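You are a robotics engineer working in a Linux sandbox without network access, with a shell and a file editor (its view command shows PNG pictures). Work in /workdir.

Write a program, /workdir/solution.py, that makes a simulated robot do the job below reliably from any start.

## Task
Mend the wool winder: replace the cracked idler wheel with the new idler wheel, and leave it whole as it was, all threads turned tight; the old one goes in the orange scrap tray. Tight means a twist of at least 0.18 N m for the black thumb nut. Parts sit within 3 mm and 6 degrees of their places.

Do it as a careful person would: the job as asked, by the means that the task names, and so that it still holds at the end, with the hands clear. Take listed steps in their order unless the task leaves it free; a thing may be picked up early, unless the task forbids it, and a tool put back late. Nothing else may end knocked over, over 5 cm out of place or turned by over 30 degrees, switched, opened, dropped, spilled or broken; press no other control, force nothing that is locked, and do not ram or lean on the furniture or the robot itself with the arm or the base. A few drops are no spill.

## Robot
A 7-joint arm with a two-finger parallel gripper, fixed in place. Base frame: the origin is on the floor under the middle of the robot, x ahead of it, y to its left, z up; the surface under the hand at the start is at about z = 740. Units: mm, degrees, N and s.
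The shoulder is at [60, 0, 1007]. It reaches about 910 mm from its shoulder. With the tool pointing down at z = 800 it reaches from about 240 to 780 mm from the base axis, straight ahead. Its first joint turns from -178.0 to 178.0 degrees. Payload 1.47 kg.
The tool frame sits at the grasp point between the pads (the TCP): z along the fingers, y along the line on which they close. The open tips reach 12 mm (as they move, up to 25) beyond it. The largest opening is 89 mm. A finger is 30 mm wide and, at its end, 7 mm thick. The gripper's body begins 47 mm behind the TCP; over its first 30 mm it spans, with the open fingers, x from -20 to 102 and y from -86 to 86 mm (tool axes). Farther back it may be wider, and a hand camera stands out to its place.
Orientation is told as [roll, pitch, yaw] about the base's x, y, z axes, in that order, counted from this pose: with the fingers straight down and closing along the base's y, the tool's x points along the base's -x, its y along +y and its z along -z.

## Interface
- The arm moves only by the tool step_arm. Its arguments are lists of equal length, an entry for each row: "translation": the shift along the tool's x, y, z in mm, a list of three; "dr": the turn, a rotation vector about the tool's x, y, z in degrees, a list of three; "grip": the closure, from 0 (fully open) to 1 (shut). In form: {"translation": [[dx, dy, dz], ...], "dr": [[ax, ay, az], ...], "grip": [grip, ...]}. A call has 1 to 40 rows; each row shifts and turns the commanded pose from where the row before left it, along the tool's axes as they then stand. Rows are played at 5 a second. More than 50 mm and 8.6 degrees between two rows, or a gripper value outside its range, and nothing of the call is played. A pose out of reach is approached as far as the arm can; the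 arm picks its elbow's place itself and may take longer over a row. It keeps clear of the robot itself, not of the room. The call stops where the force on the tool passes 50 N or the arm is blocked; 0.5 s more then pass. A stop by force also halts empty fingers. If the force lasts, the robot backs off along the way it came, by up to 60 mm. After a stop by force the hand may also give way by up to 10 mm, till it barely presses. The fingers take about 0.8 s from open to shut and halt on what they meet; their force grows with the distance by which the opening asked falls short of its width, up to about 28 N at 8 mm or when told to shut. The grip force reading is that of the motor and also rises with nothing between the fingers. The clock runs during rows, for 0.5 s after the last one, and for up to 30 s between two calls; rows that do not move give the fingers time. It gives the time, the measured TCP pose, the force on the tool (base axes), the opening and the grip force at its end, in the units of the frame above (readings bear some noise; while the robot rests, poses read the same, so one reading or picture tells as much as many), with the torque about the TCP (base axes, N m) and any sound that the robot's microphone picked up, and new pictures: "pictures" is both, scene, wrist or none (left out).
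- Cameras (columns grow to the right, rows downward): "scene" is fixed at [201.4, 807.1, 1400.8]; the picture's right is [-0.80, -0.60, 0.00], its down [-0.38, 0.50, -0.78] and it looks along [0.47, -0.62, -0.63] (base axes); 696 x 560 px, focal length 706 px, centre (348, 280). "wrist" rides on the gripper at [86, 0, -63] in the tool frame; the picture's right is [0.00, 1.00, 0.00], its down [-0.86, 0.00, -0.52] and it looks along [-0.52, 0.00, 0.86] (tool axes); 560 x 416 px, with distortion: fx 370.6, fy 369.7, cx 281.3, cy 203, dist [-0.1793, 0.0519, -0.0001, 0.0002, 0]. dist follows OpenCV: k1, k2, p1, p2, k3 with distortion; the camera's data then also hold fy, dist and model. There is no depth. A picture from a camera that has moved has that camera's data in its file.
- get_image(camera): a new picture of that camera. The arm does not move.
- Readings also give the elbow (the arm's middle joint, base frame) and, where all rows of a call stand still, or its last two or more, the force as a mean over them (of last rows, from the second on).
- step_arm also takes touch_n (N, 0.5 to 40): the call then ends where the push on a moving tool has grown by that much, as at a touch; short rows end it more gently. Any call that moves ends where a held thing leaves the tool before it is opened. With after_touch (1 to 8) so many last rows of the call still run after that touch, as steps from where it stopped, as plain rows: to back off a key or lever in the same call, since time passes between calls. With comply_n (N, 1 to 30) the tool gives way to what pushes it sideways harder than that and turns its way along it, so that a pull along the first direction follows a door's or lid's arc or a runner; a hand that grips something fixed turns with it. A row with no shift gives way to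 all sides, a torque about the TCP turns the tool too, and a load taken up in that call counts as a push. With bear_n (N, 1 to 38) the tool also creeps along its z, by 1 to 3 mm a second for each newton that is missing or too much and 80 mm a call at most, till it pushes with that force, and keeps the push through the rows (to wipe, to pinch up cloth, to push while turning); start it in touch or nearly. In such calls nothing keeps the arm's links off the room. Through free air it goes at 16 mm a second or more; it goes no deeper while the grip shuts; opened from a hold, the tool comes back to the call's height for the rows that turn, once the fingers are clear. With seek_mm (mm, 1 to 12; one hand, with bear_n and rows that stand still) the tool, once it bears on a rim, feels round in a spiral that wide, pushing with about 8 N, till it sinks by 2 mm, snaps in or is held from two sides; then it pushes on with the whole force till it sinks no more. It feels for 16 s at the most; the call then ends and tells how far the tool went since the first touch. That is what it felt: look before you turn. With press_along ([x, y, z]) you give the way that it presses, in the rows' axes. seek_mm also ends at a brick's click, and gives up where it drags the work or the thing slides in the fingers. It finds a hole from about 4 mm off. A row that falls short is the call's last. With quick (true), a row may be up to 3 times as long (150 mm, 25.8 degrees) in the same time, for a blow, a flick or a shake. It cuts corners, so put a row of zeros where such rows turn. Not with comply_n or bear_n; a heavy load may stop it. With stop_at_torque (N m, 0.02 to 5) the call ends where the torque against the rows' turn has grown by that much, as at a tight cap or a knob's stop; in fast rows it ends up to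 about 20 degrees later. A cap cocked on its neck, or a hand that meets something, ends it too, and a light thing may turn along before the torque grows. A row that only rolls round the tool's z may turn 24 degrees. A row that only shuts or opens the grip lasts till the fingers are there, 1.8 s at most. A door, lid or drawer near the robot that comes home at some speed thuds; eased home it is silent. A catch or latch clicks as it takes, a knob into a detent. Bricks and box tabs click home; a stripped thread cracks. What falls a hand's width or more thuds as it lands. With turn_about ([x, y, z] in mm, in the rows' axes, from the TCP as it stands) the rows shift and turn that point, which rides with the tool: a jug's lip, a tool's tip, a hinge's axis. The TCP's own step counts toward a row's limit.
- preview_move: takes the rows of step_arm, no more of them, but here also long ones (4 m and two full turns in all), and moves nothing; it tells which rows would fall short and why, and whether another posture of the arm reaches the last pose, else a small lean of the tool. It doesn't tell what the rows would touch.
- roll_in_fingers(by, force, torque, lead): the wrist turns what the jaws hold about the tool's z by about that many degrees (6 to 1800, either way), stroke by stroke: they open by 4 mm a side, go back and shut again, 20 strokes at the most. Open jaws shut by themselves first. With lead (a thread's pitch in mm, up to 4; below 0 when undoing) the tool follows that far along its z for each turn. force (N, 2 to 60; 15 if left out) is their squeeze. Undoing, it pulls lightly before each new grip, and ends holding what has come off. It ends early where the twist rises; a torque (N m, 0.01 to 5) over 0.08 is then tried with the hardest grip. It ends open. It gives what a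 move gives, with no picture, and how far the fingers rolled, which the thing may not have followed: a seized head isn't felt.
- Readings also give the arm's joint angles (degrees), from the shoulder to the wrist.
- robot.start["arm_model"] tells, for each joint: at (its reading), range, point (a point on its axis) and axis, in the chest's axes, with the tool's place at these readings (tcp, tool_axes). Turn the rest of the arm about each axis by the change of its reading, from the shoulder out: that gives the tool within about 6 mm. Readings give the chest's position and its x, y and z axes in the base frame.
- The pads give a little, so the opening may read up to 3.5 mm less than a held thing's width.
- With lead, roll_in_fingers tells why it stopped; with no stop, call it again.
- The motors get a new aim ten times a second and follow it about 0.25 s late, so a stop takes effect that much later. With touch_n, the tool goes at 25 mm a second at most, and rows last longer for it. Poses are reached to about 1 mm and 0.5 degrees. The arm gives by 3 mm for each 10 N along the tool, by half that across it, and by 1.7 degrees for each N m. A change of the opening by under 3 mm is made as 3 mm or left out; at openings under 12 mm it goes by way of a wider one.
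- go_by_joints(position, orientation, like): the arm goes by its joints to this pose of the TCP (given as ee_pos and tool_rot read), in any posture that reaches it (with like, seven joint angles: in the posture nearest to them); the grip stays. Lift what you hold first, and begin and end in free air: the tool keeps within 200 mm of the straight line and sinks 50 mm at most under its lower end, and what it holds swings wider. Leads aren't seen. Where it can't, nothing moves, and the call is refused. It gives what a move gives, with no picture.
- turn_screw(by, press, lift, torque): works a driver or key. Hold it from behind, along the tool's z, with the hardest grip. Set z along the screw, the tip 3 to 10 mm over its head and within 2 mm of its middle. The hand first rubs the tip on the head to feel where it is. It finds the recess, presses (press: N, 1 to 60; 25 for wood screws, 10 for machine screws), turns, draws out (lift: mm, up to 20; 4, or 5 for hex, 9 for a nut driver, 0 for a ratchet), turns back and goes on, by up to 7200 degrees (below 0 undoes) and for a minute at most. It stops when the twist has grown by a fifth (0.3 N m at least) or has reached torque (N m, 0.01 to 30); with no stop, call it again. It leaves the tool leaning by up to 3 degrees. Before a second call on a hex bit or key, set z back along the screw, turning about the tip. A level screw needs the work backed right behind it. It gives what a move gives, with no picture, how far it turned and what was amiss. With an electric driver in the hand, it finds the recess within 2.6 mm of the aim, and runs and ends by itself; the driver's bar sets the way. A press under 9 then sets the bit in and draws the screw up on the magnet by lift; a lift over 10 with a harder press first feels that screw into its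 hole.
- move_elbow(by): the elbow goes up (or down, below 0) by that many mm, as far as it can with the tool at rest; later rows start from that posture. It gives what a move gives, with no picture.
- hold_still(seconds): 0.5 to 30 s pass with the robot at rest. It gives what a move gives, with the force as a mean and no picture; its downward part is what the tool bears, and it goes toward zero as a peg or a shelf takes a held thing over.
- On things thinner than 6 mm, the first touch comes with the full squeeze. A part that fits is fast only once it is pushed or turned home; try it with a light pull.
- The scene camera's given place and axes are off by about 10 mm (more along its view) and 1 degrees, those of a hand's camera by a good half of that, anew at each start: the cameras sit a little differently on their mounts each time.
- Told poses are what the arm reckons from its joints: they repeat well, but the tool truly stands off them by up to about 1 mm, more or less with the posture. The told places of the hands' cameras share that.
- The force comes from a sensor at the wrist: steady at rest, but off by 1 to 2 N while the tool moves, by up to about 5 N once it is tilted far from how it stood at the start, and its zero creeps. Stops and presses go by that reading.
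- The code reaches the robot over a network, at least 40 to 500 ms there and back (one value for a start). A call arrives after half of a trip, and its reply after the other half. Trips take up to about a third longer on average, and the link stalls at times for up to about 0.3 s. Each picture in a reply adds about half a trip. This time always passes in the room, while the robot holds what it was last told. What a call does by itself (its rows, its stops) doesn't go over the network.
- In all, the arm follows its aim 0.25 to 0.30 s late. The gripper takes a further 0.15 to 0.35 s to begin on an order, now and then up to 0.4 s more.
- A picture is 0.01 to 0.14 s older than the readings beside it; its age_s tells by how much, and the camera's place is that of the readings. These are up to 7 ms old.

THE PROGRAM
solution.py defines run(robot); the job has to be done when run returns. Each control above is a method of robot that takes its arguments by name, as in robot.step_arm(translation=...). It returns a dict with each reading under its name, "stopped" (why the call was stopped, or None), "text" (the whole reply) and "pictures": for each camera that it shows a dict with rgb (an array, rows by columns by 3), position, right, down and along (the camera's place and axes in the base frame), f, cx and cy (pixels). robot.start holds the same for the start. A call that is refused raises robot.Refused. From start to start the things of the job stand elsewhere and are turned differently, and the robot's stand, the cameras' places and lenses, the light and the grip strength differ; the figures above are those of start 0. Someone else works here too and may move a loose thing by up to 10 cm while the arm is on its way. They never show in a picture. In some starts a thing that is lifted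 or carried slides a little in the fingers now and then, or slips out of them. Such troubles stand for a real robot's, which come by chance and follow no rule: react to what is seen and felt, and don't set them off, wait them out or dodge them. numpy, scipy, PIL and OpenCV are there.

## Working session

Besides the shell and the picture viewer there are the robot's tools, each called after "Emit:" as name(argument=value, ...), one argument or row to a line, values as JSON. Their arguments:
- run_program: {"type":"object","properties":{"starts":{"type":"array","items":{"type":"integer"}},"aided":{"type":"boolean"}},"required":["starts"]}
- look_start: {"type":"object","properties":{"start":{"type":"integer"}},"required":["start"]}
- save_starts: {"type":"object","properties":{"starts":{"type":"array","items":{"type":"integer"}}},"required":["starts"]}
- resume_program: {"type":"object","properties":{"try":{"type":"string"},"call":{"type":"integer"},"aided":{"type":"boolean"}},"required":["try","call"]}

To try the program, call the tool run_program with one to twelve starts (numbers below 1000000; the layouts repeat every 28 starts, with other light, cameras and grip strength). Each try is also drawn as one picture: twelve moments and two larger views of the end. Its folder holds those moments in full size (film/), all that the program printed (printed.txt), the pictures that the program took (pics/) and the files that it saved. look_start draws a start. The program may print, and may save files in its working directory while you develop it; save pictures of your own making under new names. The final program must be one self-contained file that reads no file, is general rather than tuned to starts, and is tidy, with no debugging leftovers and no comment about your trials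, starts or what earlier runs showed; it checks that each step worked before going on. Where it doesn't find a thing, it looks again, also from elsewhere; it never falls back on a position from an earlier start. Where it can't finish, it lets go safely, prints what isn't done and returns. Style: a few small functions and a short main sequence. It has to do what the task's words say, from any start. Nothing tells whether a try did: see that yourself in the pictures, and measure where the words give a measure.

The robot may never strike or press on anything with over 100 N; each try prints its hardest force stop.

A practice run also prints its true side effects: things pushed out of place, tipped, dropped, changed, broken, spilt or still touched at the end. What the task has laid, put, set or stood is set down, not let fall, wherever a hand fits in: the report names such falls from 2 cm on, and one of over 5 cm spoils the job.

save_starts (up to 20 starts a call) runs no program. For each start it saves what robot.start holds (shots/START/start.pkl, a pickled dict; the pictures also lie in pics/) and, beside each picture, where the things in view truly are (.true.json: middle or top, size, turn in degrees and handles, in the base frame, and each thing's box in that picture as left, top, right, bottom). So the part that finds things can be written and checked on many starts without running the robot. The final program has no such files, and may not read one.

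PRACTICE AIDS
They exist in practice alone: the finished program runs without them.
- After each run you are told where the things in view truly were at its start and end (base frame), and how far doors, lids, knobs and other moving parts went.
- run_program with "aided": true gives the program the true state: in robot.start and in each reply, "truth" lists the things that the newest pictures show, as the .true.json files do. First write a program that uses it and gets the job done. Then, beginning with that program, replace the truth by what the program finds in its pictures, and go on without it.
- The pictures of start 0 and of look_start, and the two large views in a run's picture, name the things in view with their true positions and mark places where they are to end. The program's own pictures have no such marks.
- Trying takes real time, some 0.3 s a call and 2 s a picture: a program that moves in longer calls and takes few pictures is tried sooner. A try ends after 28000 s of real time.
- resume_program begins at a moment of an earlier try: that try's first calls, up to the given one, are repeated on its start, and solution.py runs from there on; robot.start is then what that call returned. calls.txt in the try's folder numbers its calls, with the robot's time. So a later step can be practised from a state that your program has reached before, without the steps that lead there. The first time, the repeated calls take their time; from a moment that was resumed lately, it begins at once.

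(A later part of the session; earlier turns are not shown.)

Emit:
run_program(
  starts=[436,437,440,441,442,443,444,445,446],
)

```text
start 436: the program ran to its end; ended at 916 s after 274 calls; force stops 0; side effects: none; picture: runs/058_start436/film.png
truly, at the start (base frame, mm): wool winder base middle [690.0, 280.0, 791.0], turned -99.0 degrees; crank wheel middle [702.0, 354.0, 784.0], turned -99.0 degrees; cone spindle middle [682.0, 233.0, 795.0], turned -99.0 degrees; new idler wheel middle [570.0, 605.0, 751.0], turned -98.0 degrees; wheel guard middle [690.0, 280.0, 782.0], turned -99.0 degrees; blue winding cone middle [682.0, 233.0, 850.0], turned -99.0 degrees; black thumb nut middle [690.0, 280.0, 793.0], turned -99.0 degrees; cracked idler wheel middle [690.0, 280.0, 770.0], turned -99.0 degrees; orange scrap tray inside top [618.0, 6.0, 744.0], turned -83.0 degrees; orange scrap tray middle [618.0, 6.0, 755.0], turned -83.0 degrees
truly, at the end (base frame, mm): wool winder base middle [690.0, 280.0, 791.0], turned -99.0 degrees; crank wheel middle [702.0, 354.0, 784.0], turned -99.0 degrees; cone spindle middle [683.0, 233.0, 795.0], turned -101.0 degrees; new idler wheel middle [690.0, 280.0, 770.0], turned -68.0 degrees; wheel guard middle [690.0, 280.0, 782.0], turned -98.0 degrees; blue winding cone middle [683.0, 233.0, 850.0], turned -100.0 degrees; black thumb nut middle [690.0, 280.0, 793.0], turned -107.0 degrees; cracked idler wheel middle [619.0, 5.0, 751.0], turned -172.0 degrees; orange scrap tray inside top [618.0, 6.0, 744.0], turned -83.0 degrees; winder leaflet middle [880.0, 310.0, 873.0], turned -90.0 degrees; orange scrap tray middle [618.0, 6.0, 755.0], turned -83.0 degrees

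start 437: the program ran to its end; ended at 1029 s after 320 calls; force stops 0; side effects: none; picture: runs/058_start437/film.png
truly, at the start (base frame, mm): wool winder base middle [670.0, 280.0, 791.0], turned -73.0 degrees; crank wheel middle [648.0, 352.0, 784.0], turned -73.0 degrees; cone spindle middle [685.0, 234.0, 795.0], turned -73.0 degrees; new idler wheel middle [649.0, 546.0, 751.0], turned -79.0 degrees; wheel guard middle [670.0, 280.0, 782.0], turned -73.0 degrees; blue winding cone middle [685.0, 234.0, 850.0], turned -73.0 degrees; black thumb nut middle [670.0, 280.0, 793.0], turned -73.0 degrees; cracked idler wheel middle [670.0, 280.0, 770.0], turned -73.0 degrees; orange scrap tray inside top [625.0, -29.0, 744.0], turned -82.0 degrees; orange scrap tray middle [625.0, -29.0, 755.0], turned -82.0 degrees
truly, at the end (base frame, mm): wool winder base middle [670.0, 280.0, 791.0], turned -73.0 degrees; crank wheel middle [648.0, 352.0, 784.0], turned -73.0 degrees; cone spindle middle [684.0, 234.0, 795.0], turned -73.0 degrees; new idler wheel middle [670.0, 281.0, 770.0], turned -17.0 degrees; wheel guard middle [671.0, 280.0, 782.0], turned -90.0 degrees; blue winding cone middle [684.0, 233.0, 850.0], turned -73.0 degrees; black thumb nut middle [670.0, 280.0, 793.0], turned -29.0 degrees; cracked idler wheel middle [625.0, -28.0, 751.0], turned -172.0 degrees; orange scrap tray inside top [625.0, -29.0, 744.0], turned -82.0 degrees; winder leaflet middle [880.0, 260.0, 873.0], turned -90.0 degrees; orange scrap tray middle [625.0, -29.0, 755.0], turned -82.0 degrees
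black thumb nut: it has slipped out of the fingers

start 440: the program ran to its end; ended at 810 s after 254 calls; force stops 0; side effects: none; picture: runs/058_start440/film.png
truly, at the start (base frame, mm): wool winder base middle [589.0, 145.0, 791.0], turned 84.0 degrees; crank wheel middle [580.0, 71.0, 784.0], turned 84.0 degrees; cone spindle middle [594.0, 194.0, 795.0], turned 84.0 degrees; new idler wheel middle [678.0, -126.0, 751.0], turned 88.0 degrees; wheel guard middle [589.0, 145.0, 782.0], turned 84.0 degrees; blue winding cone middle [594.0, 194.0, 850.0], turned 84.0 degrees; black thumb nut middle [589.0, 145.0, 793.0], turned 84.0 degrees; cracked idler wheel middle [589.0, 145.0, 770.0], turned 84.0 degrees; orange scrap tray inside top [617.0, 394.0, 744.0], turned 94.0 degrees; winder leaflet middle [406.0, 117.0, 873.0], turned 90.0 degrees
truly, at the end (base frame, mm): wool winder base middle [588.0, 145.0, 791.0], turned 84.0 degrees; crank wheel middle [580.0, 71.0, 784.0], turned 84.0 degrees; cone spindle middle [594.0, 194.0, 795.0], turned 80.0 degrees; new idler wheel middle [588.0, 146.0, 770.0], turned 127.0 degrees; wheel guard middle [588.0, 146.0, 782.0], turned 82.0 degrees; blue winding cone middle [594.0, 194.0, 850.0], turned 80.0 degrees; black thumb nut middle [588.0, 145.0, 793.0], turned 108.0 degrees; cracked idler wheel middle [616.0, 394.0, 751.0], turned -176.0 degrees; orange scrap tray inside top [617.0, 394.0, 744.0], turned 94.0 degrees; winder leaflet middle [406.0, 117.0, 873.0], turned 90.0 degrees; orange scrap tray middle [617.0, 394.0, 755.0], turned 94.0 degrees

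start 441: the program ran to its end; ended at 899 s after 273 calls; force stops 0; side effects: none; picture: runs/058_start441/film.png
truly, at the start (base frame, mm): wool winder base middle [636.0, 328.0, 791.0], turned -95.0 degrees; crank wheel middle [642.0, 402.0, 784.0], turned -95.0 degrees; cone spindle middle [632.0, 280.0, 795.0], turned -95.0 degrees; new idler wheel middle [602.0, 567.0, 751.0], turned -120.0 degrees; wheel guard middle [636.0, 328.0, 782.0], turned -95.0 degrees; blue winding cone middle [632.0, 280.0, 850.0], turned -95.0 degrees; black thumb nut middle [636.0, 328.0, 793.0], turned -95.0 degrees; cracked idler wheel middle [636.0, 328.0, 770.0], turned -95.0 degrees; orange scrap tray inside top [606.0, 6.0, 744.0], turned -110.0 degrees
truly, at the end (base frame, mm): wool winder base middle [636.0, 328.0, 791.0], turned -95.0 degrees; crank wheel middle [642.0, 402.0, 784.0], turned -95.0 degrees; cone spindle middle [632.0, 280.0, 795.0], turned -95.0 degrees; new idler wheel middle [636.0, 327.0, 770.0], turned -66.0 degrees; wheel guard middle [635.0, 328.0, 782.0], turned 138.0 degrees; blue winding cone middle [632.0, 279.0, 850.0], turned -95.0 degrees; black thumb nut middle [636.0, 328.0, 793.0], turned -104.0 degrees; cracked idler wheel middle [606.0, 7.0, 751.0], turned 160.0 degrees; orange scrap tray inside top [607.0, 6.0, 744.0], turned -110.0 degrees; winder leaflet middle [862.0, 323.0, 873.0], turned -97.0 degrees; orange scrap tray middle [607.0, 6.0, 755.0], turned -110.0 degrees; white spares dish middle [602.0, 567.0, 744.0], turned -120.0 degrees

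start 442: the program ran to its end; ended at 842 s after 258 calls; force stops 0; side effects: none; picture: runs/058_start442/film.png
truly, at the start (base frame, mm): wool winder base middle [600.0, 122.0, 791.0], turned 92.0 degrees; crank wheel middle [603.0, 47.0, 784.0], turned 92.0 degrees; cone spindle middle [598.0, 170.0, 795.0], turned 92.0 degrees; new idler wheel middle [639.0, -191.0, 751.0], turned 62.0 degrees; wheel guard middle [600.0, 122.0, 782.0], turned 92.0 degrees; blue winding cone middle [598.0, 170.0, 850.0], turned 92.0 degrees; black thumb nut middle [600.0, 122.0, 793.0], turned 92.0 degrees; cracked idler wheel middle [600.0, 122.0, 770.0], turned 92.0 degrees; orange scrap tray inside top [597.0, 399.0, 744.0], turned 104.0 degrees; white spares dish middle [639.0, -191.0, 744.0], turned 62.0 degrees; winder leaflet middle [416.0, 70.0, 873.0], turned 90.0 degrees
truly, at the end (base frame, mm): wool winder base middle [600.0, 122.0, 791.0], turned 92.0 degrees; crank wheel middle [603.0, 47.0, 784.0], turned 92.0 degrees; cone spindle middle [599.0, 170.0, 795.0], turned 92.0 degrees; new idler wheel middle [600.0, 122.0, 770.0], turned 4.0 degrees; wheel guard middle [601.0, 122.0, 782.0], turned 92.0 degrees; blue winding cone middle [599.0, 170.0, 850.0], turned 92.0 degrees; black thumb nut middle [600.0, 122.0, 793.0], turned 113.0 degrees; cracked idler wheel middle [597.0, 399.0, 751.0], turned -166.0 degrees; orange scrap tray inside top [597.0, 399.0, 744.0], turned 104.0 degrees; winder leaflet middle [416.0, 70.0, 873.0], turned 90.0 degrees; orange scrap tray middle [597.0, 399.0, 755.0], turned 104.0 degrees

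start 443: the program ran to its end; ended at 832 s after 271 calls; force stops 0; side effects: none; picture: runs/058_start443/film.png
truly, at the start (base frame, mm): wool winder base middle [625.0, 21.0, 791.0], turned 104.0 degrees; crank wheel middle [643.0, -51.0, 784.0], turned 104.0 degrees; cone spindle middle [614.0, 68.0, 795.0], turned 104.0 degrees; new idler wheel middle [749.0, -212.0, 751.0], turned 124.0 degrees; wheel guard middle [625.0, 21.0, 782.0], turned 104.0 degrees; blue winding cone middle [614.0, 68.0, 850.0], turned 104.0 degrees; black thumb nut middle [625.0, 21.0, 793.0], turned 104.0 degrees; cracked idler wheel middle [625.0, 21.0, 770.0], turned 104.0 degrees; orange scrap tray inside top [653.0, 282.0, 744.0], turned 83.0 degrees; winder leaflet middle [420.0, -10.0, 873.0], turned 90.0 degrees
truly, at the end (base frame, mm): wool winder base middle [625.0, 21.0, 791.0], turned 104.0 degrees; crank wheel middle [643.0, -51.0, 784.0], turned 104.0 degrees; cone spindle middle [614.0, 68.0, 795.0], turned 104.0 degrees; new idler wheel middle [626.0, 21.0, 770.0], turned 63.0 degrees; wheel guard middle [626.0, 22.0, 782.0], turned 104.0 degrees; blue winding cone middle [613.0, 68.0, 850.0], turned 104.0 degrees; black thumb nut middle [625.0, 21.0, 793.0], turned 66.0 degrees; cracked idler wheel middle [654.0, 282.0, 751.0], turned 173.0 degrees; orange scrap tray inside top [653.0, 282.0, 744.0], turned 83.0 degrees; winder leaflet middle [420.0, -10.0, 873.0], turned 90.0 degrees; orange scrap tray middle [653.0, 282.0, 755.0], turned 83.0 degrees; white spares dish middle [750.0, -212.0, 744.0], turned 124.0 degrees

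start 444: the program ran to its end; ended at 876 s after 273 calls; force stops 0; side effects: none; picture: runs/058_start444/film.png
truly, at the start (base frame, mm): wool winder base middle [643.0, 194.0, 791.0], turned -69.0 degrees; crank wheel middle [616.0, 264.0, 784.0], turned -69.0 degrees; cone spindle middle [661.0, 149.0, 795.0], turned -69.0 degrees; new idler wheel middle [603.0, 469.0, 751.0], turned -69.0 degrees; wheel guard middle [643.0, 194.0, 782.0], turned -69.0 degrees; blue winding cone middle [661.0, 149.0, 850.0], turned -69.0 degrees; black thumb nut middle [643.0, 194.0, 793.0], turned -69.0 degrees; cracked idler wheel middle [643.0, 194.0, 770.0], turned -69.0 degrees; orange scrap tray inside top [642.0, -56.0, 744.0], turned -99.0 degrees
truly, at the end (base frame, mm): wool winder base middle [643.0, 194.0, 791.0], turned -69.0 degrees; crank wheel middle [616.0, 264.0, 784.0], turned -69.0 degrees; cone spindle middle [660.0, 148.0, 795.0], turned -69.0 degrees; new idler wheel middle [642.0, 194.0, 770.0], turned -18.0 degrees; wheel guard middle [643.0, 195.0, 782.0], turned -69.0 degrees; blue winding cone middle [660.0, 148.0, 850.0], turned -69.0 degrees; black thumb nut middle [643.0, 194.0, 793.0], turned -78.0 degrees; cracked idler wheel middle [641.0, -57.0, 751.0], turned 171.0 degrees; orange scrap tray inside top [642.0, -56.0, 744.0], turned -99.0 degrees; winder leaflet middle [883.0, 136.0, 873.0], turned -89.0 degrees; orange scrap tray middle [642.0, -56.0, 755.0], turned -99.0 degrees

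start 445: the program ran to its end; ended at 930 s after 272 calls; force stops 0; side effects: none; picture: runs/058_start445/film.png
truly, at the start (base frame, mm): wool winder base middle [646.0, 263.0, 791.0], turned -106.0 degrees; crank wheel middle [666.0, 335.0, 784.0], turned -106.0 degrees; cone spindle middle [633.0, 216.0, 795.0], turned -106.0 degrees; new idler wheel middle [561.0, 517.0, 751.0], turned -96.0 degrees; wheel guard middle [646.0, 263.0, 782.0], turned -106.0 degrees; blue winding cone middle [633.0, 216.0, 850.0], turned -106.0 degrees; black thumb nut middle [646.0, 263.0, 793.0], turned -106.0 degrees; cracked idler wheel middle [646.0, 263.0, 770.0], turned -106.0 degrees; orange scrap tray inside top [624.0, -5.0, 744.0], turned -100.0 degrees
truly, at the end (base frame, mm): wool winder base middle [643.0, 261.0, 791.0], turned -106.0 degrees; crank wheel middle [663.0, 332.0, 784.0], turned -106.0 degrees; cone spindle middle [630.0, 214.0, 795.0], turned -112.0 degrees; new idler wheel middle [643.0, 260.0, 770.0], turned -67.0 degrees; wheel guard middle [642.0, 261.0, 782.0], turned 166.0 degrees; blue winding cone middle [629.0, 214.0, 850.0], turned -90.0 degrees; black thumb nut middle [643.0, 261.0, 793.0], turned -119.0 degrees; cracked idler wheel middle [623.0, -5.0, 751.0], turned 171.0 degrees; orange scrap tray inside top [624.0, -5.0, 744.0], turned -100.0 degrees; winder leaflet middle [869.0, 190.0, 873.0], turned -89.0 degrees; orange scrap tray middle [624.0, -5.0, 755.0], turned -100.0 degrees; white spares dish middle [561.0, 518.0, 744.0], turned -96.0 degrees

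start 446: the program ran to its end; ended at 867 s after 273 calls; force stops 0; side effects: none; picture: runs/058_start446/film.png
truly, at the start (base frame, mm): wool winder base middle [669.0, 280.0, 791.0], turned -73.0 degrees; crank wheel middle [647.0, 351.0, 784.0], turned -73.0 degrees; cone spindle middle [683.0, 233.0, 795.0], turned -73.0 degrees; new idler wheel middle [624.0, 549.0, 751.0], turned -78.0 degrees; wheel guard middle [669.0, 280.0, 782.0], turned -73.0 degrees; blue winding cone middle [683.0, 233.0, 850.0], turned -73.0 degrees; black thumb nut middle [669.0, 280.0, 793.0], turned -73.0 degrees; cracked idler wheel middle [669.0, 280.0, 770.0], turned -73.0 degrees; orange scrap tray inside top [605.0, 29.0, 744.0], turned -80.0 degrees; orange scrap tray middle [605.0, 29.0, 755.0], turned -80.0 degrees
truly, at the end (base frame, mm): wool winder base middle [669.0, 280.0, 791.0], turned -73.0 degrees; crank wheel middle [647.0, 351.0, 784.0], turned -73.0 degrees; cone spindle middle [683.0, 233.0, 795.0], turned -73.0 degrees; new idler wheel middle [669.0, 280.0, 770.0], turned -32.0 degrees; wheel guard middle [669.0, 279.0, 782.0], turned -69.0 degrees; blue winding cone middle [683.0, 233.0, 850.0], turned -73.0 degrees; black thumb nut middle [669.0, 280.0, 793.0], turned -123.0 degrees; cracked idler wheel middle [604.0, 29.0, 751.0], turned -170.0 degrees; orange scrap tray inside top [605.0, 29.0, 744.0], turned -80.0 degrees; winder leaflet middle [887.0, 335.0, 873.0], turned -90.0 degrees; orange scrap tray middle [605.0, 29.0, 755.0], turned -80.0 degrees
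```

```bash
cd /workdir && md5sum solution.py runs/05[678]_*/solution.py | cut -d' ' -f1 | uniq -c; grep -c "truth\|pickle\|imwrite\|development" solution.py; grep . runs/05[678]_*/printed.txt | cut -c1-130; python - <<'E'
import cv2,glob,numpy as np
ims=[]
for d in sorted(glob.glob('runs/05[78]_*')):
    f=sorted(glob.glob(d+'/film/*'))
    im=cv2.resize(cv2.imread(f[11]),(330,266))[:,36:-36].copy(); cv2.putText(im,d[-3:],(5,20),0,0.7,(0,0,255),2); ims.append(im)
cv2.imwrite('tmp/ends058.png',np.vstack([np.hstack(ims[i:i+6]) for i in range(0,18,6)]))
E
```

```text
     31 fe229dea9f476ea6ababdb8e7bc629d3
0
runs/056_start428/printed.txt:wheel guard: stopped in row 5: the force on the tool changed by as much as was asked; the commanded 
runs/056_start434/printed.txt:wheel guard: it has slipped out of the fingers
runs/057_start433/printed.txt:wheel guard: it was not between the fingers
runs/058_start437/printed.txt:black thumb nut: it has slipped out of the fingers
```

View /workdir/tmp/ends058.png

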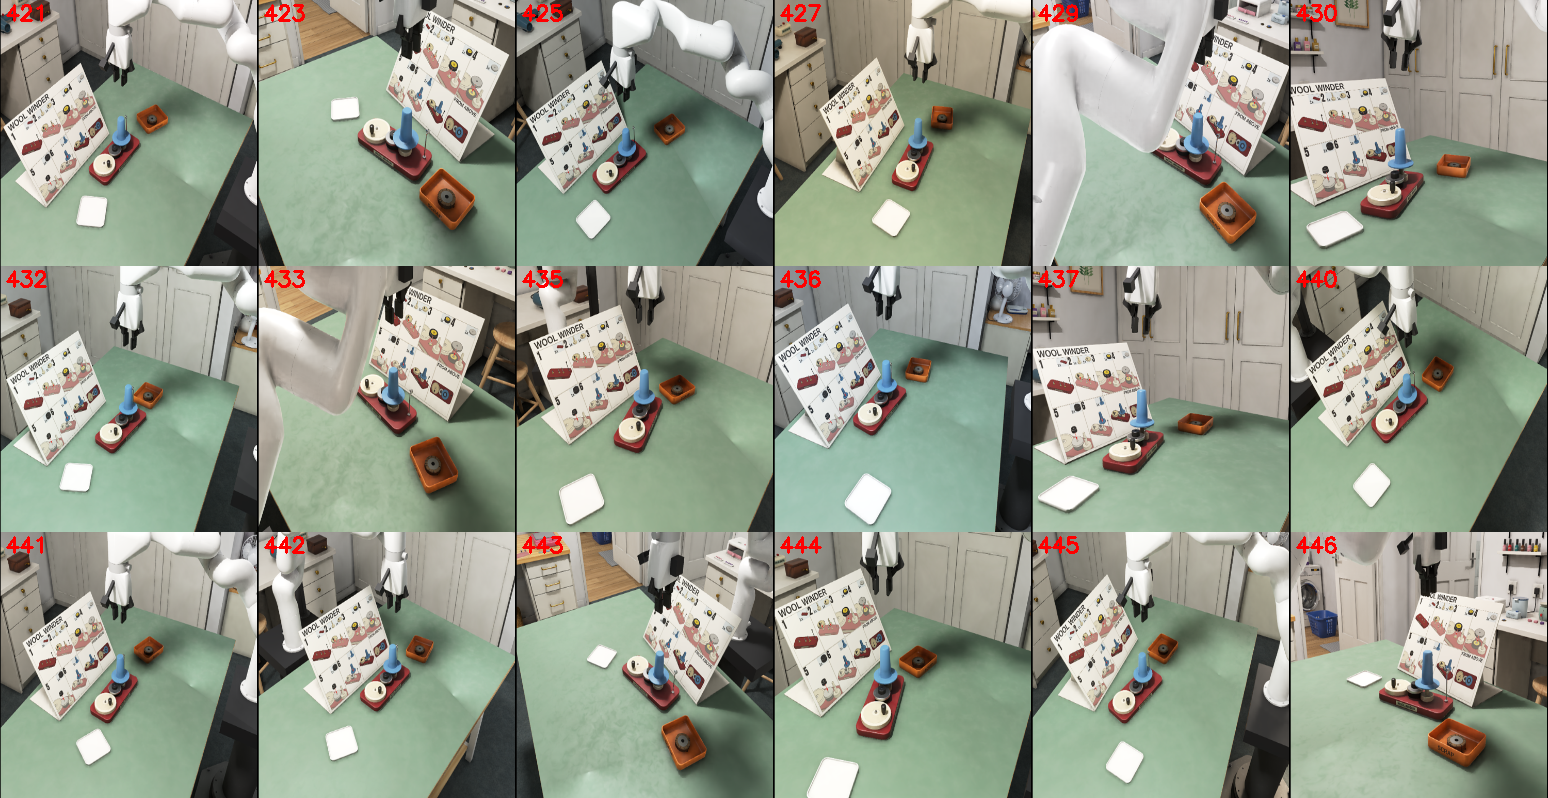

